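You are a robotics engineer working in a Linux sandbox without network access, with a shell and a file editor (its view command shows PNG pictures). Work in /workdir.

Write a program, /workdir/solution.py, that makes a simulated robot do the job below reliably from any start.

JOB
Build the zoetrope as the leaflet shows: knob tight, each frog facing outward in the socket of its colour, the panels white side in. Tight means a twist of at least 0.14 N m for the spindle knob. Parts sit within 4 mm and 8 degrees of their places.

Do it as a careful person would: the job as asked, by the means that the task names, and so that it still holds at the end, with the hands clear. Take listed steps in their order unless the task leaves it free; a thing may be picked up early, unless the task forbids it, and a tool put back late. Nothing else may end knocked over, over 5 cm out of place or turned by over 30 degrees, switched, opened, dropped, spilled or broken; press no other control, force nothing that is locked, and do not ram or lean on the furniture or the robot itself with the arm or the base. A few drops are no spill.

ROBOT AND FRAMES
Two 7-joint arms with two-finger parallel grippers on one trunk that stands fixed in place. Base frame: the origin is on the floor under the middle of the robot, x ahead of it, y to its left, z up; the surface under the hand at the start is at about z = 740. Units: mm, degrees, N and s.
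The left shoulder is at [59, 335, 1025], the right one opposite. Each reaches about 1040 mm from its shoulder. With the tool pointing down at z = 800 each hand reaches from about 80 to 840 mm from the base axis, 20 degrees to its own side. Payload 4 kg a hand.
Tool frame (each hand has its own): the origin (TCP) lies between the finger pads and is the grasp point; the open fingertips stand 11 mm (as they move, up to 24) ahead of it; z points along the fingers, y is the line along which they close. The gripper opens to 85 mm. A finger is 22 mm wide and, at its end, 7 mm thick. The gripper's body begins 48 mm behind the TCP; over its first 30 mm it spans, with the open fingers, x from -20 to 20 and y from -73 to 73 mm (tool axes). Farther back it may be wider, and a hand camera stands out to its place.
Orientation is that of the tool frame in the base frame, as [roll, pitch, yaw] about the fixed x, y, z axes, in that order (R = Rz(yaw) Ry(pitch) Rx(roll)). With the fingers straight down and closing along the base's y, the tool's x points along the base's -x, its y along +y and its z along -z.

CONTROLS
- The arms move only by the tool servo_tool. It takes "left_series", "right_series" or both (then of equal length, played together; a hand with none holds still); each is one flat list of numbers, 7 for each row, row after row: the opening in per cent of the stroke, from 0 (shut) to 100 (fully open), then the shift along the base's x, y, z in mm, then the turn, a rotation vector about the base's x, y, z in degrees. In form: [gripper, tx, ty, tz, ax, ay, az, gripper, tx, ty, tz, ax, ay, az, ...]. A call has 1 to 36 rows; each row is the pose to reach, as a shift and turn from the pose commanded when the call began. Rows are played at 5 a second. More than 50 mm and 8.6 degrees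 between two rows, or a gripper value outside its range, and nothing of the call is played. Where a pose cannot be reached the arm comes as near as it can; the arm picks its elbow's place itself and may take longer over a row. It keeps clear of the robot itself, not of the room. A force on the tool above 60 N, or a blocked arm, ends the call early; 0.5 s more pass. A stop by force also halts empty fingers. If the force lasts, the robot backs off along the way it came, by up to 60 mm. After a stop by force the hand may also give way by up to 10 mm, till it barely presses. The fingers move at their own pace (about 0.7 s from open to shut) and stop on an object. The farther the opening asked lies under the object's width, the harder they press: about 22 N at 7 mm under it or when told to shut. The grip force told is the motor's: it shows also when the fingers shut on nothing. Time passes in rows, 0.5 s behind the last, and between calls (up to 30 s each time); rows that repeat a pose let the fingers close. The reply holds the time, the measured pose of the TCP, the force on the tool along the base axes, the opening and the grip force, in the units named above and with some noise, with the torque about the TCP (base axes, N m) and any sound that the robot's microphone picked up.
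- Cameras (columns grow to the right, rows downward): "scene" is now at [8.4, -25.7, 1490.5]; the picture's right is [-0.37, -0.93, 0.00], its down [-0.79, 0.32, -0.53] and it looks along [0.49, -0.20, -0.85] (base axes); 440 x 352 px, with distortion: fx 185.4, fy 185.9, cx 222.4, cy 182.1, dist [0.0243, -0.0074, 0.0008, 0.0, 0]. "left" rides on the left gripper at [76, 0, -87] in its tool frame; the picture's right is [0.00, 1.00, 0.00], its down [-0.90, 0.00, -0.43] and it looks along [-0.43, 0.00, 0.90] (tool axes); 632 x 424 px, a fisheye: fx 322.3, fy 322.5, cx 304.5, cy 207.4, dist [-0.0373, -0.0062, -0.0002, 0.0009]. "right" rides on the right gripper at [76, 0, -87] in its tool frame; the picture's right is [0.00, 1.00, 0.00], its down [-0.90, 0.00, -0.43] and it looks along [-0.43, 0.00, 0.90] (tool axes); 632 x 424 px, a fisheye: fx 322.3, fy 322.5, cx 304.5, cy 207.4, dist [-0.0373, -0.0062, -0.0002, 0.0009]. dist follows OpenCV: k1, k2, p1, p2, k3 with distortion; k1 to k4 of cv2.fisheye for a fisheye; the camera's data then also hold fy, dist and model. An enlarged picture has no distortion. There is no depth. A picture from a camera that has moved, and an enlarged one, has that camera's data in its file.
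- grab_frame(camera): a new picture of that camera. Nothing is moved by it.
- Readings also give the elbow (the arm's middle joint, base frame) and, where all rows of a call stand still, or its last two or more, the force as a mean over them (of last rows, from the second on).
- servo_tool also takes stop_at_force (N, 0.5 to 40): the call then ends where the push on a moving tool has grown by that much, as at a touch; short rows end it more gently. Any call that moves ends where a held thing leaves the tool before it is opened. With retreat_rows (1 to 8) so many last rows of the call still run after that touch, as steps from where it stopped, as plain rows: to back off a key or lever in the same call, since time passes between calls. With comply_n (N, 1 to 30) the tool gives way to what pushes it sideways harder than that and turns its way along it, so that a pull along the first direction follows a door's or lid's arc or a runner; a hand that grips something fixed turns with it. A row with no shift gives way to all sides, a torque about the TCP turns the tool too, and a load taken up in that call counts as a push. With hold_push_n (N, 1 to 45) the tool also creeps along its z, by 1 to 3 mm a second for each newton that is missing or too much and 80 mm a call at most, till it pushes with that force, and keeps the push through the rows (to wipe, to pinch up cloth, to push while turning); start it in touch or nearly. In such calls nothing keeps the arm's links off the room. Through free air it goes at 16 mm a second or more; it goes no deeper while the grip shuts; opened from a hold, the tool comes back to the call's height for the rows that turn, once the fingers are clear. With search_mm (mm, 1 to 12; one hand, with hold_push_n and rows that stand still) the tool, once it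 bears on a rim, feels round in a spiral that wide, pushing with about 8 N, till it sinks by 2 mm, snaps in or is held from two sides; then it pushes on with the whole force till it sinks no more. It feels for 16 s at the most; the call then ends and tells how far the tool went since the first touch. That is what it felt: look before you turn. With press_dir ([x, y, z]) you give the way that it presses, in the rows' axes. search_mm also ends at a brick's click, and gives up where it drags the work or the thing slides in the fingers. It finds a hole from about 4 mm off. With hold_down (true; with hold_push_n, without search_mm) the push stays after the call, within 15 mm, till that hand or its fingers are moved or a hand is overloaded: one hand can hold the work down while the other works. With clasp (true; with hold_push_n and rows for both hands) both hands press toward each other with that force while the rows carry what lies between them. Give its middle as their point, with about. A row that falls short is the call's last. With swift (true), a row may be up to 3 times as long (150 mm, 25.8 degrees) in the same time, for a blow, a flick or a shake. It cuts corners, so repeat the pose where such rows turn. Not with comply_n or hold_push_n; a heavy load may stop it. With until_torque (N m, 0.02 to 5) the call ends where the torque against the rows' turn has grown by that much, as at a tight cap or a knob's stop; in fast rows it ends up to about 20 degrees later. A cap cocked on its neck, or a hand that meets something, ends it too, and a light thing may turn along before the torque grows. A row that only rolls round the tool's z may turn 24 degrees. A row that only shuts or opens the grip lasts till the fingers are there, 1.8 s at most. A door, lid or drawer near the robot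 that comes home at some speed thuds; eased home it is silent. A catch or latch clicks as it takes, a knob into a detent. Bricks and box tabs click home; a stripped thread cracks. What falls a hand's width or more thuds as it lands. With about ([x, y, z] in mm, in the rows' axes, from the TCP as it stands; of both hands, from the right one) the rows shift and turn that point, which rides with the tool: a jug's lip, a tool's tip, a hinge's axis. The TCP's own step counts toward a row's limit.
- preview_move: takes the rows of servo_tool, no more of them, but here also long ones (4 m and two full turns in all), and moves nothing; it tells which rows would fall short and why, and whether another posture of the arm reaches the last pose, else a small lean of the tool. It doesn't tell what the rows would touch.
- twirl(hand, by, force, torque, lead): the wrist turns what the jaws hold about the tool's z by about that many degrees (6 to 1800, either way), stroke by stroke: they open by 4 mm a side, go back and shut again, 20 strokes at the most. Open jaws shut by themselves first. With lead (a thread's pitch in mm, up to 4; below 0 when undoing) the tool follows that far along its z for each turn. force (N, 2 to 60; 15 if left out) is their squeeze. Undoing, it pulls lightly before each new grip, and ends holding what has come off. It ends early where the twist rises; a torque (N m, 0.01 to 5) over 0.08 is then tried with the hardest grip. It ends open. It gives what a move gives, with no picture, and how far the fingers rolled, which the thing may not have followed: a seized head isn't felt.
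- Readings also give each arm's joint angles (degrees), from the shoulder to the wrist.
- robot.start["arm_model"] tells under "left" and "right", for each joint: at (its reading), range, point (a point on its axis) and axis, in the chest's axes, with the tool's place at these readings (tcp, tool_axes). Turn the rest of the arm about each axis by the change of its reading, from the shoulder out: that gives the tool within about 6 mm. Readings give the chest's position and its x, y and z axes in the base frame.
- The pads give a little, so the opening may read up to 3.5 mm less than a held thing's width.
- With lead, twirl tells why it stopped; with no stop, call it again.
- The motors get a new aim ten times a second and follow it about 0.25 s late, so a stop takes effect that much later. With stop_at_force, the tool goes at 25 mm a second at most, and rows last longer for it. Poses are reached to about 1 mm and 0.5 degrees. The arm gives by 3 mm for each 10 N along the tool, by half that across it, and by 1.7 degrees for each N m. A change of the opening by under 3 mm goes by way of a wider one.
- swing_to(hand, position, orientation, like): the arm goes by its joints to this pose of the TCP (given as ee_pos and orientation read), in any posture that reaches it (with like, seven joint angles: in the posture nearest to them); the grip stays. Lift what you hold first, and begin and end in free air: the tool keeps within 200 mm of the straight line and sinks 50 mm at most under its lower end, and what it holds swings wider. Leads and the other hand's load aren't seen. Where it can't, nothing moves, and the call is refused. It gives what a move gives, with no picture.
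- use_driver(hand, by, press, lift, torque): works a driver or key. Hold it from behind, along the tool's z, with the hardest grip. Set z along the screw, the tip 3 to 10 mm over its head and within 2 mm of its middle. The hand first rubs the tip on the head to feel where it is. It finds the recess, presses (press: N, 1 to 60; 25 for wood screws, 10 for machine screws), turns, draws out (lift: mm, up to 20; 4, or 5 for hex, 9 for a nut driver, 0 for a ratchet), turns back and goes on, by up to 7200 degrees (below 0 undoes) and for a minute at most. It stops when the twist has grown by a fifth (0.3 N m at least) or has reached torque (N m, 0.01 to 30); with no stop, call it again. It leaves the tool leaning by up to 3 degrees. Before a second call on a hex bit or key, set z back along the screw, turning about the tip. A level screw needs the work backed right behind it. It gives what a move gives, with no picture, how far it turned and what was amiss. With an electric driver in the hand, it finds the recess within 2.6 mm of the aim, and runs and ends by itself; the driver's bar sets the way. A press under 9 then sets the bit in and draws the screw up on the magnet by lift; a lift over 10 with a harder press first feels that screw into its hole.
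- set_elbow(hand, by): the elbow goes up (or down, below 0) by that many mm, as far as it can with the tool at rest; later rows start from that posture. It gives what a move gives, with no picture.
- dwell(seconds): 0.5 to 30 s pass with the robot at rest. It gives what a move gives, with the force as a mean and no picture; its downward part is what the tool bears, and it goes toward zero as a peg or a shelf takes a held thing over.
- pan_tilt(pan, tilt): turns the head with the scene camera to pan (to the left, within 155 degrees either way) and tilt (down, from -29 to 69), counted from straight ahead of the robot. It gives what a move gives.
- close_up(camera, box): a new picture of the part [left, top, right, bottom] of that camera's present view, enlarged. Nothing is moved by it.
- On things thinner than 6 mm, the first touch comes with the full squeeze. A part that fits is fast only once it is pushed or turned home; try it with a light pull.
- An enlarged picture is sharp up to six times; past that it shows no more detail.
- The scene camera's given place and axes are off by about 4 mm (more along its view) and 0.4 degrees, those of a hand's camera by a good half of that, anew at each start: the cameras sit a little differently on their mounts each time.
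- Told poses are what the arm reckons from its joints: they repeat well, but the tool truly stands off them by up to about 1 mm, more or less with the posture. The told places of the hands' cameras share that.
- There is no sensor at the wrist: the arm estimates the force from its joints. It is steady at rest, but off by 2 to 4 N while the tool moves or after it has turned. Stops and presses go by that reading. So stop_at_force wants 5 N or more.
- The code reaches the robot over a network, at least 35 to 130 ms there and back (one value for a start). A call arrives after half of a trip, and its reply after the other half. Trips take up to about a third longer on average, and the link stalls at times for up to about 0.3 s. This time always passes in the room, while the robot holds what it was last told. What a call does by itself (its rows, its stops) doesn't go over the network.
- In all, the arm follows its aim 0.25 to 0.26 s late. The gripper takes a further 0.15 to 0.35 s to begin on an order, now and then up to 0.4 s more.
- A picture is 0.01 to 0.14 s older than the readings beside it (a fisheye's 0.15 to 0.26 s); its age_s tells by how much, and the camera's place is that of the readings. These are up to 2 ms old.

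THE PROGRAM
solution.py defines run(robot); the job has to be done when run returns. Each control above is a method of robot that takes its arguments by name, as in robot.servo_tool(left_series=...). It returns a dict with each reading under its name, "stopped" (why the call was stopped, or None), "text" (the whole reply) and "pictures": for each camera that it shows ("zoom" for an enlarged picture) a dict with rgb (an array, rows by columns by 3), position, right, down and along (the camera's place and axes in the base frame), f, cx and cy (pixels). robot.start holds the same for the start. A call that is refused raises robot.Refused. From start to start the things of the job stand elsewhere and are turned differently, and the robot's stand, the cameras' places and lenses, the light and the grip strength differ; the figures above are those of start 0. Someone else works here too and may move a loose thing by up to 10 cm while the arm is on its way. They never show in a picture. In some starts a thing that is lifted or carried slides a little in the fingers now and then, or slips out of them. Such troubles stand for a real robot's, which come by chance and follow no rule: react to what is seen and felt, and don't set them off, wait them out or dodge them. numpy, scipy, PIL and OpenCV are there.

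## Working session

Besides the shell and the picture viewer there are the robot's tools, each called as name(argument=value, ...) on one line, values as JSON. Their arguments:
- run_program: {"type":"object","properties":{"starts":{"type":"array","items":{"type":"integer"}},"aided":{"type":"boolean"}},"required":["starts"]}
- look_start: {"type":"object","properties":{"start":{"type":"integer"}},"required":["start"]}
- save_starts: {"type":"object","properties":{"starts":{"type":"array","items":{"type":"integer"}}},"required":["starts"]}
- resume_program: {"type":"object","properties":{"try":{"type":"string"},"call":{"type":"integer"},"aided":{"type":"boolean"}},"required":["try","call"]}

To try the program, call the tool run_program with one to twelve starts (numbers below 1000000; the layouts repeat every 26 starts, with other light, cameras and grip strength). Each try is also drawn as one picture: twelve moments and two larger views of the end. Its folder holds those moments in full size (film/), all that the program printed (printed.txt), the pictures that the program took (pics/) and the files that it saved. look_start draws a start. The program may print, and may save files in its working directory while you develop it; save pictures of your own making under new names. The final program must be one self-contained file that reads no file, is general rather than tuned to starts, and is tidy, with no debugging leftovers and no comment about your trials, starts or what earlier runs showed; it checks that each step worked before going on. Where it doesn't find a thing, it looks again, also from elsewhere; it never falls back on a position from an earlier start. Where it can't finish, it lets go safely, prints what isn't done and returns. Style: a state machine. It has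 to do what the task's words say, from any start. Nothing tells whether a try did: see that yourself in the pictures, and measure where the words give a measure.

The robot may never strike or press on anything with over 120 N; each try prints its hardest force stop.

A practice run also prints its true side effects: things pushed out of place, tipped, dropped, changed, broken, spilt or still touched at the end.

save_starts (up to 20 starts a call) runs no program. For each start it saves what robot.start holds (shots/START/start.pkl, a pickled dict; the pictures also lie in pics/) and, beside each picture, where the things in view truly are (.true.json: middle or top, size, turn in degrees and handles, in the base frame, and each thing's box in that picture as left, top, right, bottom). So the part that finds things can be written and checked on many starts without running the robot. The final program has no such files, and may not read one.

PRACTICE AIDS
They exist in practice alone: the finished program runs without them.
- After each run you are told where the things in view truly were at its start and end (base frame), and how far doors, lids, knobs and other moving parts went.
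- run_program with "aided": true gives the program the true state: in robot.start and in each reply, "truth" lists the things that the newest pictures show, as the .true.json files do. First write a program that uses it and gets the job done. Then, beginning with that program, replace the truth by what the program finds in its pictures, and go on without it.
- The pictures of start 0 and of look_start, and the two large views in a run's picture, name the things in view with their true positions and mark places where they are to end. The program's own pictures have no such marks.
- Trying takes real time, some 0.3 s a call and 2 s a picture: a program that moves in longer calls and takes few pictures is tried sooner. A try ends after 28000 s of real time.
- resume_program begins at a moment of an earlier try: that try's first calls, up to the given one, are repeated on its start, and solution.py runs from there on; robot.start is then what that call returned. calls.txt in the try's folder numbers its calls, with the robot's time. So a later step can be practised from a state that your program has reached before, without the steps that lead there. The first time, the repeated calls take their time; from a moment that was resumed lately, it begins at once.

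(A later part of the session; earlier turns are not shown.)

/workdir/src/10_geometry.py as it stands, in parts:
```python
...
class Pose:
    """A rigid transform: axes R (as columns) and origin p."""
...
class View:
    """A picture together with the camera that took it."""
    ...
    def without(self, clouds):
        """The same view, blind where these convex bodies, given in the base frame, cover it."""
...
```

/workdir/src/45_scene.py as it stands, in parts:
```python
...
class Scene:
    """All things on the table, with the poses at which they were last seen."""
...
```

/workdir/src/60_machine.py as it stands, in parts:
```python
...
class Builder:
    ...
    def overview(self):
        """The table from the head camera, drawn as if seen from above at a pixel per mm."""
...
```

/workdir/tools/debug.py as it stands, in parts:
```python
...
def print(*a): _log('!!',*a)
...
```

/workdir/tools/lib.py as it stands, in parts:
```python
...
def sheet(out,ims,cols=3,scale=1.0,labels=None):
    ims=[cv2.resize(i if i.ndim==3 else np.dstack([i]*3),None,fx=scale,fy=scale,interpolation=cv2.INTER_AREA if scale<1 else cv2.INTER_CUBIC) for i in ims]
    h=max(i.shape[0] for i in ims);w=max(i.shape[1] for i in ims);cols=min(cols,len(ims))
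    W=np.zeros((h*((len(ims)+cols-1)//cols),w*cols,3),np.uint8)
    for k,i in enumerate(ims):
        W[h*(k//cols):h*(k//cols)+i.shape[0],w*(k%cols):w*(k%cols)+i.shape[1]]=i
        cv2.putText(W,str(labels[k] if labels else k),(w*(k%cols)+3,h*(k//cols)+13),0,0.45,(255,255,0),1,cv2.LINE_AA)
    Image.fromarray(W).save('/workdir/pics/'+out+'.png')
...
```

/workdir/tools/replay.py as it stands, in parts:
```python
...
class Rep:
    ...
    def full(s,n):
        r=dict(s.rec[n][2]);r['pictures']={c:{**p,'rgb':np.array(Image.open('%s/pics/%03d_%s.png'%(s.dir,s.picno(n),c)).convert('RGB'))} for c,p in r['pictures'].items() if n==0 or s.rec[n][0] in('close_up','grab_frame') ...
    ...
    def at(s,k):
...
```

```bash
cd /workdir/tools; cat > p6.py <<'E'
"""collects the stray panel searches"""
from replay import *
import lib,io,re
lib._LOG=io.StringIO()
def pack(v): return vars(v)|dict(pose=vars(v.pose),told=None,smooth=None,tints=None)
def collect(run,s):
    R=Rep(run,s);lost=set();out=[]
    for k,(name,n,sn) in enumerate(R.snaps[:-1]):
        if 'panel' not in (sn['part'] or ''): continue
        if name=='SEARCH': lost.add(sn['part'])
        if name in('SEARCH','LOCATE') and sn['part'] in lost:
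            b,st=R.at(k)
            try: V=[b.overview()] if name=='SEARCH' else [View(R.full(i)['pictures']['zoom'],b.arm.camera.error,b.arm.camera.cast) for i in range(n+1,R.snaps[k+1][1]+1) if R.rec[i][0]=='close_up'][:2]
            except End: continue
            if name=='LOCATE':
                I=[i for i in range(n+1,R.snaps[k+1][1]+1) if R.rec[i][0]=='close_up'][:2]
                if len(I)<2: continue
                for j,i in enumerate(I):
                    b.rig.reading.update([x[2] for x in R.rec[:i] if x[0]=='servo_tool'][-1]);V[j]=V[j].without(b.arm.clouds)
            T={tuple(t['centre']):t for x in R.rec[n+1:R.snaps[k+1][1]+1] if isinstance(x[2],dict) for t in x[2].get('truth',[]) if 'panel' in t['name'] and t['tilt']>5}
            out.append(dict(key=(run,s),k=k,name=name,views=[pack(v) for v in V],truth=list(T.values()),sn=sn))
    pickle.dump(out,open('/tmp/p6_%d_%d.pkl'%(run,s),'wb'))
def load(run,s):
    C=pickle.load(open('/tmp/p6_%d_%d.pkl'%(run,s),'rb'))
    for c in C:
        V=[]
        for d in c['views']:
            v=View.__new__(View);vars(v).update(d);del v.__dict__['tints'];v.pose=Pose(**v.pose);v.smooth=cv2.GaussianBlur(v.rgb.astype(np.float32),(0,0),0.8);V.append(v)
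        sc=Scene()
        for t in sc.things: p,d=c['sn']['things'][t.name];t.pose=p and Pose(*p);vars(t).update(d)
        yield dict(c,views=V,scene=sc,part=[p for p in sc.panels if p.name==c['sn']['part']][0])
if __name__=='__main__':
    ims=[];lb=[]
    for s in map(int,sys.argv[2:]):
        collect(int(sys.argv[1]),s);c=[c for c in load(int(sys.argv[1]),s) if c['name']=='SEARCH'][2]
        print(s,c['k'],[(t['centre'],t['tilt']) for t in c['truth']]);ims.append(c['views'][0].rgb[170:790,130:950]);lb.append(s)
    sheet('a',ims,3,.68,lb)
E
python3 p6.py 23 59 61 65 69 77
```

```text
59 136 [([406.0, 178.0, 775.0], 89), ([404.0, 66.0, 763.0], 104)]
61 132 [([234.0, 452.0, 2.0], 90), ([355.0, 44.0, 750.0], 93), ([321.0, 24.0, 749.0], 82)]
65 134 [([-312.0, 726.0, 2.0], 90), ([78.0, 359.0, 2.0], 90), ([410.0, 62.0, 742.0], 90)]
69 173 [([131.0, 166.0, 48.0], 90), ([501.0, -228.0, 749.0], 87), ([585.0, 179.0, 760.0], 92)]
77 156 [([383.0, 368.0, 769.0], 90), ([372.0, 81.0, 772.0], 52), ([286.0, 154.0, 2.0], 90)]
```

View /workdir/pics/a.png

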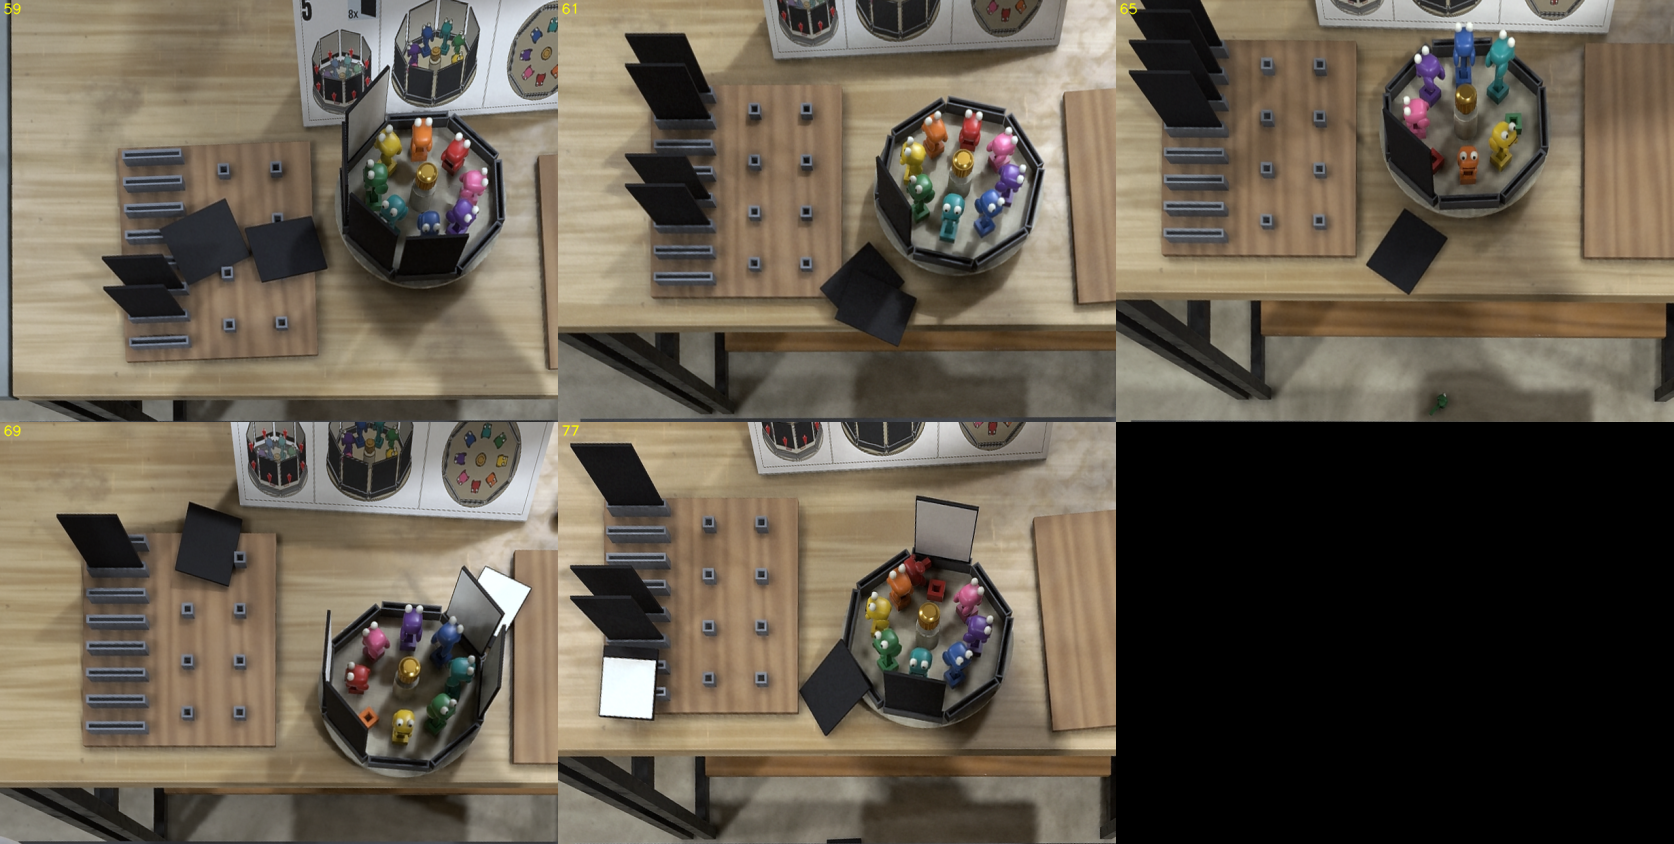

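```bash
cd /workdir && wc -l src/* && cat src/50_plan*
```

```text
    18 src/00_head.py
   453 src/10_geometry.py
    60 src/15_colour.py
   245 src/20_robot.py
   345 src/30_parts.py
   353 src/40_vision.py
   255 src/45_scene.py
   226 src/50_plan.py
   554 src/60_machine.py
  2509 total
# --------------------------------------------------------------------------
# Planning: which arm, which grasp, which way
# --------------------------------------------------------------------------

CRUISE = 850.0      # The hand and its load cross the table above this height.
STANDOFF = 50.0     # A grasp is looked at once more from so far back.
PLAY = 9.0          # The fingers open by so much to let go.


class Way(Enum):
    """What follows when a part has been taken."""

    DIRECT = auto()     # It goes to its seat.
    HANDED = auto()     # The other hand takes it over.
    ASIDE = auto()      # It is put down at a better place.


Plan = namedtuple("Plan", "cost arm grasp way station spin", defaults=(Way.DIRECT, None, 0.0))


def raised(tool, body, height):
    """A tool pose lifted until a body of balls in its frame is above this height."""
    return tool.shifted(UP * max(0.0, height - (tool(body[:, :3])[:, 2] - body[:, 3]).min()))


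def laden(opening, part, held):
    """The balls of a gripper and of the part that it holds at this pose in the tool frame."""
    return np.r_[gripper_body(round(opening)), np.c_[held(part.body[:, :3]), part.body[:, 3]]]


def tightness(gap, room):
    """The cost of a pose that leaves this gap to other things and this room to the arm's limits."""
    return np.inf if gap < 1.0 or room < 0 else max(0.0, 8 - gap) + max(0.0, 10 - room) / 3


def cheapest(plans, count):
    return sorted((plan for plan in plans if plan[0] < np.inf), key=lambda plan: plan[0])[:count]


class Planner:
    def __init__(self, rig, scene):
        self.rig, self.scene = rig, scene

    def route(self, arm, goal, part=None, held=None):
        """Rows that take an arm up, across and down to a pose, clear of everything; None if there is no way."""
        other, start = self.rig.other(arm), arm.pose
        solids = np.r_[self.scene.solids(part), moved(other.pose, gripper_solids(other.width))]
        body = laden(arm.width, part, held) if part else gripper_body(round(max(arm.width, arm.opening)))
        for height, detour in itertools.product(CRUISE + np.array([0, 25, 50, 85, 130, 180]), (0, -130, 130)):
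            first, last = raised(start, body, height), raised(goal, body, height)
            across = arm.leg(first, last, PACE / (1 + abs(detour) / 130), arm.joints[6])
            bulge = np.sin(np.pi * eased(len(across))) * detour * min(1.0, len(across) / 18)
            across = [pose.shifted(EX * by) for pose, by in zip(across, bulge)]
            checked = [first, last] + across[::2]
            if arm.room(*checked, winding=False) > -1 and all(clearance(solids, body, at, 15) > 14 for at in checked):
                up, down = arm.leg(start, first, PACE / 2), arm.leg(last, goal, PACE / 2)
                return up * int(start.gap(first)[0] > 0) + across + down * int(last.gap(goal)[0] > 0)
        return None

    def viewpoints(self, arm, thing, point, distance, baseline=None):
        """Pairs of tool poses, best first, that show a point from two sides."""
        solids, screens, found = self.scene.solids(), self.scene.solids(thing), []
        for yaw, (pitch, aside), farther in itertools.product(
                arm.pose.yaw + np.arange(0, 360, 30), ((0, 0), (0, 14), (-15, 0), (-30, 10)), (0, 50)):
            axes = fingers_down(yaw, pitch)
            middle = Pose(axes, point - axes @ (LENS + (distance + farther) * turn(-EY * aside) @ UP))
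            pair = [middle.shifted(side * (axes[:, 1] if baseline is None else baseline)) for side in (-42, 42)]
            room = arm.room(*pair)
            if room > 0:
                gap = min(clearance(solids, gripper_body(STROKE), pose) for pose in pair)
                sight = np.concatenate([np.linspace(point, pose(LENS), 14)[2:] for pose in pair])
                hidden = max(0.0, 22 - distances(screens, sight).min())
                cost = arm.pose.gap(middle)[1] / 40 + (aside - 2 * pitch + farther / 2) / 10 + hidden / 2
                found.append((tightness(gap - 16, room) + cost, sorted(pair, key=lambda pose: arm.pose.gap(pose)[0])))
        return [pair for _, pair in cheapest(found, 12)]

    def picks(self, part, grasps, count=12, more_solids=()):
        """The best ways to take a part where it is."""
        others = self.scene.solids(part)
        solids = np.array([*others, *more_solids])
        covered = clearance(others, part.body, part.pose.shifted(UP * 20), 1) < 0
        steep = [(grasp.cost + (180 - tool.tilt) / 15 + 10 * covered + 5 * part.fumbled(grasp), grasp, tool)
                 for grasp in grasps for tool in [part.pose @ grasp.tool] if tool.tilt > 133]
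        found = []
        for cost, grasp, tool in cheapest(steep, 600):
            if len(found) >= count and cost > found[-1].cost - 4:
                break
            gap = clearance(solids, gripper_body(grasp.opening), tool, 8)
            if gap > 1:
                gap = min([gap, clearance(solids, gripper_body(grasp.width), tool, 8)] + [
                    clearance(solids, gripper_body(grasp.opening), backed(tool, by), 8) for by in (20, STANDOFF)])
                sight = np.linspace(part.place, backed(tool, STANDOFF)(LENS), 30)[5:]
                cost += max(0.0, 12 - distances(others, sight).min()) / 2
                lifted = raised(tool, laden(grasp.width, part, grasp.tool.inv()), CRUISE + 25)
                stops = tool, backed(tool, STANDOFF), lifted
                found = cheapest(found + [Plan(cost + 2 * arm.parked + tightness(gap, arm.room(*stops)), arm, grasp)
                                          for arm in self.rig.arms.values() if arm not in part.barred], count)
        return found

    def spare_picks(self, part, count=12, more_solids=()):
        return self.picks(part, part.spare_grasps(), count, [*moved(part.pose, part.solids[1:]), *more_solids])

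    def seatings(self, part, picks, spin, daring):
        """The ways on from these picks into a seat, if the platter is first spun by this angle.

        daring is how much of the margins of reach and clearance may be used up.
        """
        scene, found = self.scene, []
        axis = Pose(p=scene.foot.pose.p)
        spun = axis @ Pose(turn(UP * spin)) @ axis.inv()
        built = [thing for thing in scene.parts if thing.fitted]
        solids = np.concatenate([scene.solids(part, *built)] + [moved(spun @ it.pose, it.solids) for it in built])
        for pick, station in itertools.product(picks, scene.stations(part)):
            seat = spun @ self.seat_for(pick.arm, part, station, pick.grasp.tool)
            tool, load = seat @ pick.grasp.tool, laden(pick.grasp.width, part, pick.grasp.tool.inv())
            above = raised(tool, load, CRUISE + (50 if isinstance(part, Panel) else 25))
            room = pick.arm.room(tool, above.shifted(part.sidestep * seat.R[:, 0]))
            if room + daring > 0:
                gap = clearance(solids, gripper_body(pick.grasp.width + PLAY), tool, 8)
                found.append(pick._replace(cost=pick.cost + tightness(gap + daring, room + daring),
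                                           station=station, spin=spin))
        return cheapest(found, 99)

    def seat_for(self, arm, part, station, tool):
        """A part's seat; for a round part, turned so that the arm's last joint is far from its limits."""
        seat = self.scene.seat(part, station)
        if station is None:
            wrist = arm.posture(seat @ tool)[0][6]
            seat = seat @ Pose(turn(UP * arm.sign * (wrist - np.clip(wrist, -90, 90))))
        return seat

    def after_spin(self, part, picks, daring):
        """The ways into a seat after the least spin that brings many seats into reach."""
        def rank(plans):
            spin = plans[0].spin
            return plans[0].cost - 2 * len({plan.station for plan in plans}) + abs(spin) / 60 + (spin > 0)

        spins = [] if self.scene.stations(part) == [None] else np.arange(-180, 180, 22.5)
        options = [self.seatings(part, picks, spin, daring) for spin in spins if spin]
        return [plan._replace(cost=plan.cost + 8) for plan in min(filter(None, options), key=rank, default=[])]

    def ways_in(self, part, picks, daring):
        """The ways into a seat, with a spin only if one is needed."""
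        plans = self.seatings(part, picks, 0.0, daring)
        if not picks or (plans and plans[0].cost < picks[0].cost + 14):
            return plans
        return cheapest(plans + self.after_spin(part, picks, daring), 99)

    def plans(self, part, aside):
        """The ways, best first, to take a part and build it in, or only to put it aside."""
        def then(way, cost, picks):
            return [pick._replace(cost=pick.cost + cost, way=way) for pick in picks]

        picks = self.picks(part, part.grasps(), 24)
        direct = [] if aside else self.ways_in(part, picks, -0.5)
        if direct or (picks and not isinstance(part, Panel)):
            return direct or then(Way.ASIDE, 30, picks)
        return (then(Way.ASIDE if aside else Way.HANDED, 30, self.spare_picks(part))
                or then(Way.ASIDE, 40, self.picks(part, part.rough_grasps())))

    def hub_turns(self, arm, spin):
        """Tool poses at which an arm can take the platter's hub and spin it, best first."""
        platter, found = self.scene.platter, []
        solids = self.scene.solids(platter, self.scene.knob)
        for yaw in np.arange(0, 360, 11.25):
            tool = platter.pose @ Pose(turn(UP * yaw)) @ Platter.HUB_GRASP.tool
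            wrist = arm.posture(tool)[0][6]
            room = min(arm.room(tool, tool.shifted(UP * 100)), (168 - abs(wrist - arm.sign * spin)) / 2)
            gap = clearance(solids, gripper_body(Platter.HUB_GRASP.opening), tool, 8)
            found.append((tightness(gap, room) + abs(wrist - arm.joints[6]) / 90, tool))
        return [tool for _, tool in cheapest(found, 6)]

    @staticmethod
    def takeovers(giver, part, held):
        """The grasps, each with its cost, that keep clear of the hand that holds a part."""
        fingers = moved(held.inv(), gripper_solids(giver.width + PLAY))
        return cheapest([(grasp.cost + tightness(clearance(fingers, gripper_body(grasp.opening), grasp.tool) + 1, 10),
                          grasp) for grasp in part.grasps()], 12)

    def meetings(self, giver, part, held):
        """Poses of a part, best first, at which the other hand can take it over, each with that hand's grasp."""
        taker, solids = self.rig.other(giver), self.scene.solids(part)
        grasps, found = self.takeovers(giver, part, held), []
        for rise, slant, roll, x, y in itertools.product((45, 20, 0, 65), (0, 25, -25), range(0, 360, 20),
                                                         (400, 470), (0, 90, -90)):
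            axes = turn(UP * taker.sign * (90 + slant)) @ turn(EY * (90 - rise)) @ turn(UP * roll)
            pose = Pose(axes, (x, y, 980))
            give = pose @ held.inv()
            if give.R[2, 2] < 0.1 and give.R[1, 2] * taker.sign > 0.3:
                room = giver.room(give, backed(give, 2 * STANDOFF))
                for cost, grasp in grasps if room > 3 else ():
                    take = pose @ grasp.tool
                    both = min(room, taker.room(take, backed(take, 2 * STANDOFF)))
                    over_drum = norm((pose.p - self.scene.foot.pose.p)[:2]) < 220
                    found.append((cost + tightness(8, both / 2 - 2) + 3 * over_drum + abs(slant) / 25
                                  + giver.pose.gap(give)[1] / 90, pose, grasp))
        return [(pose, grasp) for _, pose, grasp in cheapest(found, 30)
                if all(clearance(solids, gripper_body(STROKE), pose @ tool) > 25 for tool in (held.inv(), grasp.tool))]

    def in_the_way(self, part):
        """Whether a loose part would be under the platter, or too near it to be taken, once that is on."""
        drum = moved(self.scene.foot.pose, post(Platter.RADIUS + 4, 0, Foot.COLLAR + Platter.RIM))
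        gap = clearance(drum, part.body, part.pose, 60)
        if gap > 50 or gap < 3:
            return gap < 3
        if part.pose.tilt > 20:
            return not self.spare_picks(part, 1, drum)
        return not self.picks(part, part.grasps(), 1, drum)

    def free_spots(self, arm, part, held):
        """Poses, best first, at which a held part can be put down as it is turned now, in reach of both arms."""
        scene, found = self.scene, []
        if isinstance(part, Panel):
            return [part.rack_pose]
        solids = scene.solids(part)
        for spot in scene.work_area():
            under = {scene.ground(at, part) for at in spot + arc(0.6 * part.size, 0, 8)[:, 0]}
            if len(under) == 1 and norm(spot - scene.foot.pose.p) > Platter.RADIUS + 30 + part.size:
                pose = part.pose.shifted((spot - part.place) * (1, 1, 0) + UP * (max(under) - part.lowest(part.pose)))
                tool = pose @ held.inv()
                stops = tool, tool.shifted(UP * 130)
                gap = min(clearance(solids, laden(arm.width + 20, part, held), tool.shifted(UP * 30)) - 21,
                          clearance(solids[solids[:, 11] > max(under)], part.body, pose) - 12)
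                other = min(6.0, tightness(8, self.rig.other(arm).room(*stops, winding=False)))
                found.append((tightness(gap, arm.room(*stops)) + other + norm(spot - part.place) / 60, pose))
        return [pose for _, pose in cheapest(found, 6)]
```

```bash
cd /workdir && cat src/60_machine*
```

```text
# --------------------------------------------------------------------------
# The state machine
# --------------------------------------------------------------------------

TIGHT = 0.14        # N m that the knob must take.
PATIENCE = 8        # Setbacks after which a part is given up.
SLACK = 4.0         # A part that bears on something within so much of its seat's bottom is taken to be in.
MISREADINGS = (ValueError, IndexError, ArithmeticError, cv2.error)


class State(Enum):
    PREPARE = auto()
    SURVEY = auto()
    CHOOSE = auto()
    SEARCH = auto()
    LOCATE = auto()
    PLAN = auto()
    SPIN = auto()
    PICK = auto()
    SET_ASIDE = auto()
    HAND_OVER = auto()
    CARRY = auto()
    INSERT = auto()
    TIGHTEN = auto()
    RELEASE = auto()
    INSPECT = auto()
    RECOVER = auto()
    FINISH = auto()
    DONE = auto()


AFTER_PICK = {Way.DIRECT: State.CARRY, Way.HANDED: State.HAND_OVER, Way.ASIDE: State.SET_ASIDE}


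class Builder:
    """Each state is the method of its name; it returns the next state, or raises a Setback."""

    def __init__(self, robot):
        self.rig, self.scene = Rig(robot), Scene()
        self.planner = Planner(self.rig, self.scene)
        self.arms = list(self.rig.arms.values())
        self.arm = self.rig.arms["right"]
        self.part = None            # The part that is worked on,
        self.aside = False          # whether it is only to be moved out of the way,
        self.plans = []             # the ways to do so, the chosen one first,
        self.held = None            # and its pose in the tool frame while self.arm holds it.
        self.surveyed, self.inspected = False, True
        self.setbacks = 0

    def run(self):
        state = State.PREPARE
        while state is not State.DONE:
            state = self.step(state)
        missing = [part.name for part in self.scene.parts if not part.fitted]
        print(f"Not done: {', '.join(missing)}." if missing else "The zoetrope is built.")

    def step(self, state):
        try:
            return getattr(self, state.name.lower())()
        except (Setback, self.rig.robot.Refused) + MISREADINGS as trouble:
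            print(f"{state.name.lower()}: {trouble}")
            return {State.RECOVER: State.CHOOSE, State.FINISH: State.DONE}.get(state, State.RECOVER)

    # Moves and looks that several states share.

    def load(self, arm):
        """The part that an arm holds and its pose in the tool frame, if any."""
        return (self.part, self.held) if self.held and arm is self.arm else ()

    def go(self, arm, courses, again=True):
        """Takes an arm to the start of the first course of poses that it can follow; returns that course's number."""
        for number, course in enumerate(courses):
            rows = self.planner.route(arm, course[0], *self.load(arm))
            if rows and arm.can_follow(rows, course[1:]):
                arm.follow(rows)
                return number
        if arm.parked or not courses or not again:
            raise NoWay(f"the {arm.side} arm finds no way")
        self.park(arm)
        return self.go(arm, courses, again=False)

    def park(self, arm):
        if not arm.parked:
            arm.follow(self.planner.route(arm, arm.park, *self.load(arm)) or arm.way_home())
        if arm.drift > 45:
            arm.swing(arm.park)

    def use(self, arm):
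        """Makes room for an arm."""
        self.park(self.rig.other(arm))
        if arm.drift > 90:
            self.park(arm)

    def overview(self):
        """The table from the head camera, drawn as if seen from above at a pixel per mm."""
        for arm in self.arms:
            self.park(arm)
        tiles = [self.rig.head.zoom(block((x - 185, x + 185), (y - 185, y + 185), [TABLE]))
                 for x in (320, 680) for y in (-670, -320, 30, 380)]
        x, y, z = tiles[0].pose.p
        return redrawn(tiles, -EY, -UP, z - TABLE, (620 - y, 950 - x), (1470, 820))

    def look_twice(self, arm, thing, point, distance, radii, baseline=None):
        """Two pictures of a point from a hand camera, showing so much around it."""
        self.use(arm)
        pairs = self.planner.viewpoints(arm, thing, point, distance, baseline)
        second = pairs[self.go(arm, pairs)][1]
        views = [arm.camera.zoom(ball(point, radii[0]))]
        arm.move(second)
        return views + [arm.camera.zoom(ball(point, radii[1]))]

    def nearest_arm(self, point):
        return min(self.arms, key=lambda arm: abs(norm((point - arm.shoulder)[:2]) - 430) + 80 * arm.parked)

    def look_at_platter(self, arm):
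        platter = self.scene.platter
        view = arm.camera.zoom(platter.pose(platter.clouds[0]))
        load = self.part.clouds if self.load(arm) else []
        self.scene.measure_platter([view], [(arm.pose @ self.held)(cloud) for cloud in load])

    def look_at_part(self, arm, expected, how):
        """Measures the part near an expected pose; tells whether it is there."""
        part = self.part
        view = arm.camera.zoom(ball(expected(part.middle), part.size + 8))
        axes = fingers_down(arm.pose.yaw) if arm.pose.tilt > 135 else arm.pose.R
        pose, merit = self.scene.remeasure([view], part, expected, axes, how)
        part.pose = pose if merit > 0.75 * part.sure else expected
        return merit > 0.75 * part.sure

    def look_at_load(self):
        """Measures how the part sits in the hand; tells whether it was made out."""
        arm, part = self.arm, self.part
        if not self.holding():
            raise Setback(f"the {part.name} is no longer in the hand")
        seen = self.look_at_part(arm, arm.pose @ self.held, IN_HAND)
        self.held = arm.pose.inv() @ part.pose
        return seen

    def holding(self):
        return self.held is not None and self.arm.width > self.arm.opening + 1.5

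    def take(self, arm, grasp, how):
        """From the standoff: looks at the part once more, closes in and grips. Returns its pose in the tool frame."""
        part, place = self.part, self.part.place
        if not self.look_at_part(arm, part.pose, how) or norm(part.place - place) > 6:
            raise Setback(f"the {part.name} is not where it was")
        tool = part.pose @ grasp.tool
        part.fumbles += (grasp,)
        arm.move(backed(tool, 0.7 * STANDOFF), 8)
        if arm.feel(backed(tool, 5), 8, 4.0):
            raise Setback(f"the fingers met something on the way to the {part.name}")
        if arm.feel(backed(tool, -grasp.probe), 8):
            arm.move(backed(arm.pose, max(1.5, tip_ahead(grasp.width) - tip_ahead(grasp.opening) - 0.7)))
        arm.grip(max(0.0, grasp.width - grasp.leeway - 3.5))
        if abs(arm.width - grasp.width) > grasp.leeway:
            raise Setback(f"the fingers shut to {arm.width:.0f} mm, which is not the {part.name}")
        part.fumbles, off = (), arm.pose.inv() @ tool
        return Pose(turn(turn_vector(off.R) * EY), off.p * (1, 0, 1)) @ grasp.tool.inv()

    def let_go(self, arm, distance=STANDOFF):
        if arm.opening < arm.width - 1:
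            arm.grip(arm.width + PLAY)
        arm.move(backed(arm.pose, distance), 10)

    def over_seat(self, height):
        """The tool pose that holds the part so high above the point where it enters its seat."""
        seat = self.planner.seat_for(self.arm, self.part, self.plans[0].station, self.held.inv())
        return seat.shifted(UP * (self.part.travel + height)) @ self.held.inv()

    # The states.

    def prepare(self):
        """Parks the arms, and corrects each hand camera by how it sees its own fingers."""
        for arm in self.arms:
            if arm.width < STROKE - 1:
                arm.grip(STROKE)
            fits = [mount_error(arm.camera.frame(), arm.pose, arm.width)]
            if not arm.parked:
                arm.follow(arm.way_home())
            self.park(arm)
            fits.append(mount_error(arm.camera.frame(), arm.pose, arm.width))
            good = [np.r_[fit.pose.p, turn_vector(fit.pose.R)] for fit in fits if fit.merit > 0.8]
            if not good:
                arm.move(Pose(arm.pose.R, (420, 250 * arm.sign, 1090)))
                raise Setback(f"the {arm.side} camera does not show the fingers clearly")
            arm.camera.error = Pose().nudged(np.mean(good, 0))
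            arm.camera.balance(arm.camera.frame(), arm.pose(pad_points(arm.width)))
        self.rig.call("pan_tilt", pan=-12, tilt=57)
        self.rig.head.frame()
        return State.SURVEY

    def survey(self):
        """Finds everything with the head camera, then measures the foot and the rack from close by."""
        scene, head = self.scene, self.rig.head
        front = head.zoom(ball((700, -130, 900), 370))
        scene.spot_fixture(front, scene.leaflet, (480, 900), (-450, 200), np.arange(-20, 21, 2.5))
        head.balance(front, scene.leaflet.pose(Leaflet.CLOUD), Leaflet.PAPER)
        top = self.overview()
        scene.spot_fixture(top, scene.foot, (230, 750), (-450, 200), [0])
        scene.spot_fixture(top, scene.rack, (300, 700), (40, 480), np.arange(-10, 11, 2))
        scene.fill_rack()
        rough = scene.foot.pose
        self.measure_foot(self.rig.arms["right"])
        shift = (scene.foot.pose.p - rough.p) * (1, 1, 0)
        head.error = head.error.shifted(shift @ head.lens.told.R)
        for seen in (top, scene.leaflet, scene.rack):
            seen.pose = seen.pose.shifted(shift)
        scene.platter.pose, _ = scene.spot(top, scene.platter)
        if not scene.platter.pose:
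            raise Setback("the platter was not found")
        scene.spot_board(top)
        scene.refresh(top)
        views = self.look_twice(self.rig.arms["left"], scene.rack, scene.rack.pose((30, 0, 110)), 230, (190, 190))
        scene.rack.pose, _ = fit_pose(views, scene.rack.edges, scene.rack.pose, (8, 5, 3, 1.5), LEVEL)
        scene.fill_rack()
        for view in views:
            scene.refresh(view)
        self.surveyed = True
        return State.CHOOSE

    def measure_foot(self, arm):
        foot = self.scene.foot
        views = self.look_twice(arm, foot, foot.pose(UP * Foot.COLLAR), 250, (150, 100))
        x, y, _ = foot.pose.p
        rough, _ = find_fixture(views[0], foot, (x - 120, x + 120), (y - 120, y + 120), [0])
        pose, merit = fit_pose(views, foot.edges, rough, (3, 1.5, 0.8), (0, 0, 0.3, 30, 30, 30))
        if merit < 0.35:
            raise Setback("the foot was not found")
        foot.pose = pose

    def choose(self):
        """Picks the next part, in the leaflet's order."""
        scene, planner = self.scene, self.planner
        if not self.surveyed or self.setbacks > 8 * PATIENCE:
            return State.PREPARE if self.setbacks < 3 else State.FINISH
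        if self.held:
            return State.RECOVER
        waiting = []
        for stage in scene.stages:
            waiting = [part for part in stage if not part.fitted and part.setbacks < PATIENCE]
            if waiting or (len(stage) == 1 and not stage[0].fitted):
                break
        self.part = None
        if not self.inspected and waiting in ([], scene.panels):
            return State.INSPECT
        if not waiting:
            return State.FINISH
        blocking = [part for part in scene.small_loose_parts() if not scene.platter.fitted and part.pose
                    and part.setbacks < PATIENCE and planner.in_the_way(part)]
        self.aside = bool(blocking)
        seen = [part for part in blocking or waiting if part.pose]
        if not seen:
            self.part = waiting[0]
            return State.SEARCH
        best = {part: (planner.plans(part, self.aside) or [Plan(90, self.nearest_arm(part.place), None)])[0]
                for part in seen}
        self.part = min(seen, key=lambda part: best[part].cost + 15 * (part.setbacks // 3) + part.middle[2])
        self.arm = best[self.part].arm
        return State.LOCATE

    def search(self):
        """Looks for a lost part with the head camera, then with the hands from all over the table."""
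        scene, part = self.scene, self.part
        top = self.overview()
        scene.refresh(top, part)
        fit = scene.spot(top, part)
        stops = [scene.foot.pose(UP * 110)] + list(scene.rack.pose(block((-80, 190), (30, -250, -600), [110])))
        for point in stops:
            if fit.merit < part.sure:
                with contextlib.suppress(Setback):
                    views = self.look_twice(self.nearest_arm(point), None, point, 200, (160, 160))
                    fit = best_fit([fit] + [scene.spot(view, part) for view in views])
        if fit.merit < part.sure / 3:
            part.setbacks += 2
            raise Setback(f"the {part.name} is nowhere to be seen")
        part.pose, part.merit = fit
        return State.CHOOSE

    def locate(self):
        """Measures the part from two sides with the hand that is to take it; it may turn out to be home."""
        scene, part = self.scene, self.part
        if part is scene.platter and not scene.on_spindle(part):
            self.measure_foot(self.arm)
        on_edge = isinstance(part, Panel) and abs(part.pose.R[2, 0]) < 0.5
        views = self.look_twice(self.arm, part, part.place, 200 + part.size / 2, (part.size / 2 + 115, part.size + 15),
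                                level(part.pose.yaw) if on_edge else None)
        scene.refresh(views[0], part)
        if scene.near_platter(part):
            self.look_at_platter(self.arm)
            nearest = min(scene.stations(part), key=lambda station: norm(scene.seat(part, station).p - part.place))
            if part is not scene.knob and scene.check_seat(views, part, nearest):
                return State.CHOOSE
        fit = scene.measure(views, part)
        if fit.merit < part.sure or norm(fit.pose(part.middle) - part.place) > 25:
            part.misses += (part.place,)
            pose, part.merit = best_fit([scene.weighed(part, fit), scene.spot(views[0], part)])
            part.pose = pose if part.merit > part.sure / 2 else None
            raise Setback(f"the {part.name} is not where it was")
        (part.pose, part.merit), part.misses = fit, ()
        if part is scene.platter and scene.is_home(part, None):
            part.fitted = True
            return State.CHOOSE
        return State.PLAN

    def plan(self):
        """Decides how to take the part."""
        self.plans = self.planner.plans(self.part, self.aside)
        if not self.plans:
            self.part.barred = ()
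            raise Setback(f"there is no way to take the {self.part.name}")
        return State.SPIN if self.plans[0].spin else State.PICK

    def spin(self):
        """Turns the platter by its hub, so that the seat comes into reach."""
        platter, angle = self.scene.platter, self.plans[0].spin
        free = [self.rig.other(self.arm)] if self.held else [self.arm, self.rig.other(self.arm)]
        arm = next((arm for arm in free if self.planner.hub_turns(arm, angle)), free[0])
        tools, half = self.planner.hub_turns(arm, angle), Pose(turn(-UP * angle / 2))
        self.use(arm)
        arm.opening = Platter.HUB_GRASP.opening
        tool = tools[self.go(arm, [[backed(tool, 80), tool, tool @ half, tool @ half @ half] for tool in tools])]
        on_hub = platter.pose.inv() @ tool
        self.look_at_platter(arm)
        tool = platter.pose @ on_hub
        arm.move(backed(tool, 60), 10)
        if arm.feel(tool, 8, 4.0):
            raise Setback("the fingers met something on the way to the hub")
        arm.grip(Platter.HUB_GRASP.width - 4)
        arm.follow(arm.leg(tool, tool @ half) + arm.leg(tool @ half, tool @ half @ half))
        self.let_go(arm, 80)
        self.scene.place_platter(platter.pose @ Pose(turn(UP * angle)))
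        self.look_at_platter(arm)
        self.part.setbacks += 0.5
        return State.CARRY if self.held else State.PLAN

    def pick(self):
        """Takes the part from where it stands or lies."""
        part, plans = self.part, [plan for plan in self.plans if not plan.spin]
        self.arm = arm = plans[0].arm
        own = list({id(plan.grasp): plan for plan in reversed(plans) if plan.arm is arm}.values())
        own = cheapest(own, 8)
        self.use(arm)
        tools = [part.pose @ plan.grasp.tool for plan in own]
        try:
            self.plans = [own[self.go(arm, [[backed(tool, STANDOFF), tool] for tool in tools])]]
        except NoWay:
            part.barred += (arm,)
            return State.PLAN
        arm.grip(self.plans[0].grasp.opening)
        self.held, part.barred = self.take(arm, self.plans[0].grasp, AT_REST), ()
        if part is self.scene.knob and self.scene.platter.fitted and self.scene.on_spindle(part):
            return State.TIGHTEN
        if arm.feel(arm.pose.shifted(UP * 20), 20, 4.0):
            self.held = None if self.holding() else self.held
            raise Setback(f"the {part.name} does not come free")
        return AFTER_PICK[self.plans[0].way]

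    def set_aside(self):
        """Puts the part down, turned as it was, where it is not in the way."""
        arm, part = self.arm, self.part
        part.pose = arm.pose @ self.held
        spots = self.planner.free_spots(arm, part, self.held)
        tools = [spot @ self.held.inv() for spot in spots]
        spot = spots[self.go(arm, [[tool.shifted(UP * 40), tool] for tool in tools])]
        if spot.tilt < 10:
            spot = Pose.upright(spot.p, spot.yaw)
            self.look_at_load()
        tool = spot @ self.held.inv()
        arm.move(tool.shifted(UP * 30), 8)
        arm.feel(tool.shifted(-UP * 6), 6, 1.5)
        part.pose, self.held = arm.pose @ self.held, None
        part.setbacks += 0.5
        self.let_go(arm)
        return State.CHOOSE

    def hand_over(self):
        """Holds the part out to the other hand, which takes it the way that it can be built in."""
        giver, part = self.arm, self.part
        taker = self.rig.other(giver)
        self.use(giver)
        if isinstance(part, Panel):
            self.held = max(self.held, part.upended(self.held), key=lambda held: norm(held(part.handle) - LENS / 4))
        meetings = self.planner.meetings(giver, part, self.held)
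        _, grasp = meetings[self.go(giver, [[pose @ self.held.inv()] for pose, _ in meetings])]
        part.pose = giver.pose @ self.held
        back = backed(part.pose @ grasp.tool, 2 * STANDOFF)
        taker.opening, views = grasp.opening, []
        for side in (-35, 35):
            self.go(taker, [[back.nudged([0, side, 0, 0, 0, 0])]])
            views.append(taker.camera.zoom(ball(part.place, part.size + 15)))
        if not self.holding():
            raise Setback(f"the {part.name} is no longer in the hand")
        fit = self.scene.remeasure(views, part, part.pose, taker.pose.R, OFFERED)
        if isinstance(part, Frog) and fit.merit < 0.85:
            fit = best_fit([fit, find_frog(self.scene.sightings(views, part, part.place))])
        if fit.merit < 0.75 * part.sure:
            raise Setback(f"the {part.name} was not seen in the hand")
        part.pose, self.held = fit.pose, giver.pose.inv() @ fit.pose
        grasps = [grasp for _, grasp in self.planner.takeovers(giver, part, self.held)
                  if taker.room(part.pose @ grasp.tool) > 0]
        tools = [part.pose @ grasp.tool for grasp in grasps]
        grasp = grasps[self.go(taker, [[backed(tool, STANDOFF), tool] for tool in tools])]
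        taker.grip(grasp.opening)
        self.held = self.take(taker, grasp, MEASURED)
        self.arm, self.plans = taker, [Plan(0, taker, grasp)]
        self.let_go(giver, 2 * STANDOFF)
        return State.CARRY

    def carry(self):
        """Brings the part over its seat, and measures both on the way down."""
        arm, part, scene = self.arm, self.part, self.scene
        self.use(arm)
        if part is scene.platter and scene.foot_has_moved(self.rig.head.zoom(ball(scene.foot.pose.p, 220))):
            raise Setback("the foot is not where it was")
        picks = [Plan(0, arm, self.plans[0].grasp._replace(tool=self.held.inv()))]
        plans = self.planner.ways_in(part, picks, 2.0)
        if not plans:
            raise Setback(f"the {arm.side} arm cannot bring the {part.name} to its seat")
        self.plans = plans
        if plans[0].spin:
            return State.SPIN
        seat = scene.seat(part, plans[0].station)
        beside = part.sidestep * seat.R[:, 0]
        above = self.over_seat(CRUISE - seat.p[2] - part.travel).shifted(beside)
        try:
            self.go(arm, [[above, self.over_seat(-part.travel)]])
        except NoWay:
            self.plans = self.planner.after_spin(part, picks, -0.5) or plans
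            if not self.plans[0].spin:
                raise
            return State.SPIN
        for height in (14, 6):
            if scene.platter.fitted:
                self.look_at_platter(arm)
            self.look_at_load()
            arm.move(self.over_seat(height).shifted(beside * (height > 10)), 10)
        return State.INSERT

    def insert(self):
        """Lowers the part into its seat. If it catches, it is lifted and tried a little to each side."""
        arm, part = self.arm, self.part
        shift, slack = np.zeros(3), SLACK + part.travel * (part is self.scene.knob)
        for bearing in (0, 180, 90, 270, 0):
            height = self.lower(shift, slack)
            if height < slack:
                return State.TIGHTEN if part is self.scene.knob else State.RELEASE
            arm.feel(arm.pose.shifted(UP * max(3.0, part.travel + 5 - height)), 20)
            shift, slack = level(arm.pose.yaw + bearing) * (1.0 if height < part.travel - 1 else 2.4), slack + 0.6
        raise Setback(f"the {part.name} ended {height:.0f} mm above its seat")

    def lower(self, shift, slack):
        """Lowers the part, in short steps at first, until it bears on something; returns its height over its seat."""
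        arm, part = self.arm, self.part
        seat, bottom = self.scene.seat(part, self.plans[0].station), self.over_seat(-part.travel - 13).shifted(shift)
        for height in (3.5, 1.0):
            arm.feel(self.over_seat(height).shifted(shift), 7)
        heights = [np.inf]
        while len(heights) < 2 or slack < heights[-1] < heights[-2] - 1:
            if not arm.feel(bottom, 7, max(1.0, part.travel / 25)):
                raise Setback(f"the {part.name} found nothing to bear on")
            heights.append((arm.pose @ self.held).p[2] - seat.p[2])
        if heights[-1] > slack or isinstance(part, Frog):
            if not self.look_at_load():
                raise Setback(f"the {part.name} has turned in the fingers")
        part.pose = arm.pose @ self.held
        return part.pose.p[2] - seat.p[2]

    def tighten(self):
        """Screws the knob down until it stops, and measures the twist that it takes."""
        arm, knob = self.arm, self.part
        self.held = None
        for count in range(8):
            reply = self.rig.call("twirl", hand=arm.side, by=720, lead=Knob.LEAD, torque=1.4 * TIGHT)
            arm.opening, seat = arm.width, self.scene.seat(knob, None)
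            arm.move(Pose(fingers_down(arm.pose.yaw), seat(Knob.TWIST_GRASP.tool.p)))
            rest = knob.pose.p[2] - seat.p[2] - Knob.LEAD * reply["fingers rolled"] / 360
            if not self.look_at_part(arm, seat.shifted(UP * max(0.0, rest)), SEATED):
                raise Setback("the knob is no longer on the spindle")
            if (reply["stopped"] or count > 2) and self.scene.is_home(knob, None) and self.twist(arm) > 1.2 * TIGHT:
                return State.RELEASE
        raise Setback("the knob does not get tight")

    def twist(self, arm):
        """Turns the knob against its stop with the hardest grip; returns the highest torque that it took."""
        opening, loaded = arm.opening, []
        idle = arm.steady_torque(6)
        arm.grip(0)
        while len(loaded) < 16 and max(loaded, default=idle) - idle < 2 * TIGHT:
            arm.play([arm.pose @ Pose(turn(UP * 3.0))] * 2)
            loaded.append(arm.steady_torque(2))
        arm.grip(opening)
        return max(loaded) - (idle + arm.steady_torque(6)) / 2

    def release(self):
        """Lets go, draws back and looks whether the part stayed home."""
        arm, part, scene = self.arm, self.part, self.scene
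        self.held, self.inspected = None, False
        self.let_go(arm, STANDOFF + 30 * (part is scene.platter))
        if isinstance(part, Panel):
            with contextlib.suppress(Setback):
                arm.move(arm.pose.shifted(50 * part.pose.R[:, 0]), 15)
        if part is not scene.platter:
            self.look_at_platter(arm)
        if not scene.check_seat([arm.camera.zoom(ball(part.place, part.size + 8))], part, self.plans[0].station):
            raise Setback(f"the {part.name} is not seen in its seat")
        scene.place_platter(Pose.upright(scene.platter.pose.p, scene.platter.pose.yaw))
        return State.CHOOSE

    def inspect(self):
        """Looks over all that is built in; a part that is not seen in its seat is taken up again."""
        scene, self.inspected = self.scene, True
        self.arm = self.nearest_arm(scene.platter.place)
        views = self.look_twice(self.arm, scene.platter, scene.platter.pose(UP * 70), 240, (125, 125))
        scene.measure_platter(views, [])
        for part in scene.frogs + scene.panels:
            if part.fitted and not scene.check_seat(views, part, part.station):
                print(f"inspect: the {part.name} is not seen in its seat")
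                part.setbacks += 1
        return State.CHOOSE

    def recover(self):
        """Gets the hands clear after a setback. A part that is still held is tried again, then put down."""
        arm, part = self.arm, self.part
        self.setbacks += 1
        if part:
            part.setbacks += 1
        if self.held and not self.holding():
            part.pose, part.merit, self.held = None, 0.0, None
        for free in self.arms:
            if not free.parked and not self.load(free):
                self.let_go(free, STANDOFF * (free.pose.p[2] < CRUISE + 180))
        if not self.held:
            return State.SEARCH if part and not part.pose and part.setbacks < PATIENCE else State.CHOOSE
        if part.setbacks > PATIENCE + 2:
            return State.FINISH
        arm.move(raised(arm.pose, laden(arm.width, part, self.held), CRUISE), 10)
        if part is self.scene.platter or part.setbacks >= PATIENCE or int(part.setbacks) % 4 == 3:
            return State.SET_ASIDE
        return AFTER_PICK[self.plans[0].way]

    def finish(self):
        """Lowers and lets go of whatever is still held, and takes both hands away."""
        if self.holding():
            while not self.arm.feel(self.arm.pose.shifted(-UP * 60), 7, 4.0) and self.arm.pose.p[2] > TABLE + 30:
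                pass
            self.held = None
            self.let_go(self.arm)
        for arm in self.arms:
            self.park(arm)
        return State.DONE


def run(robot):
    Builder(robot).run()
```

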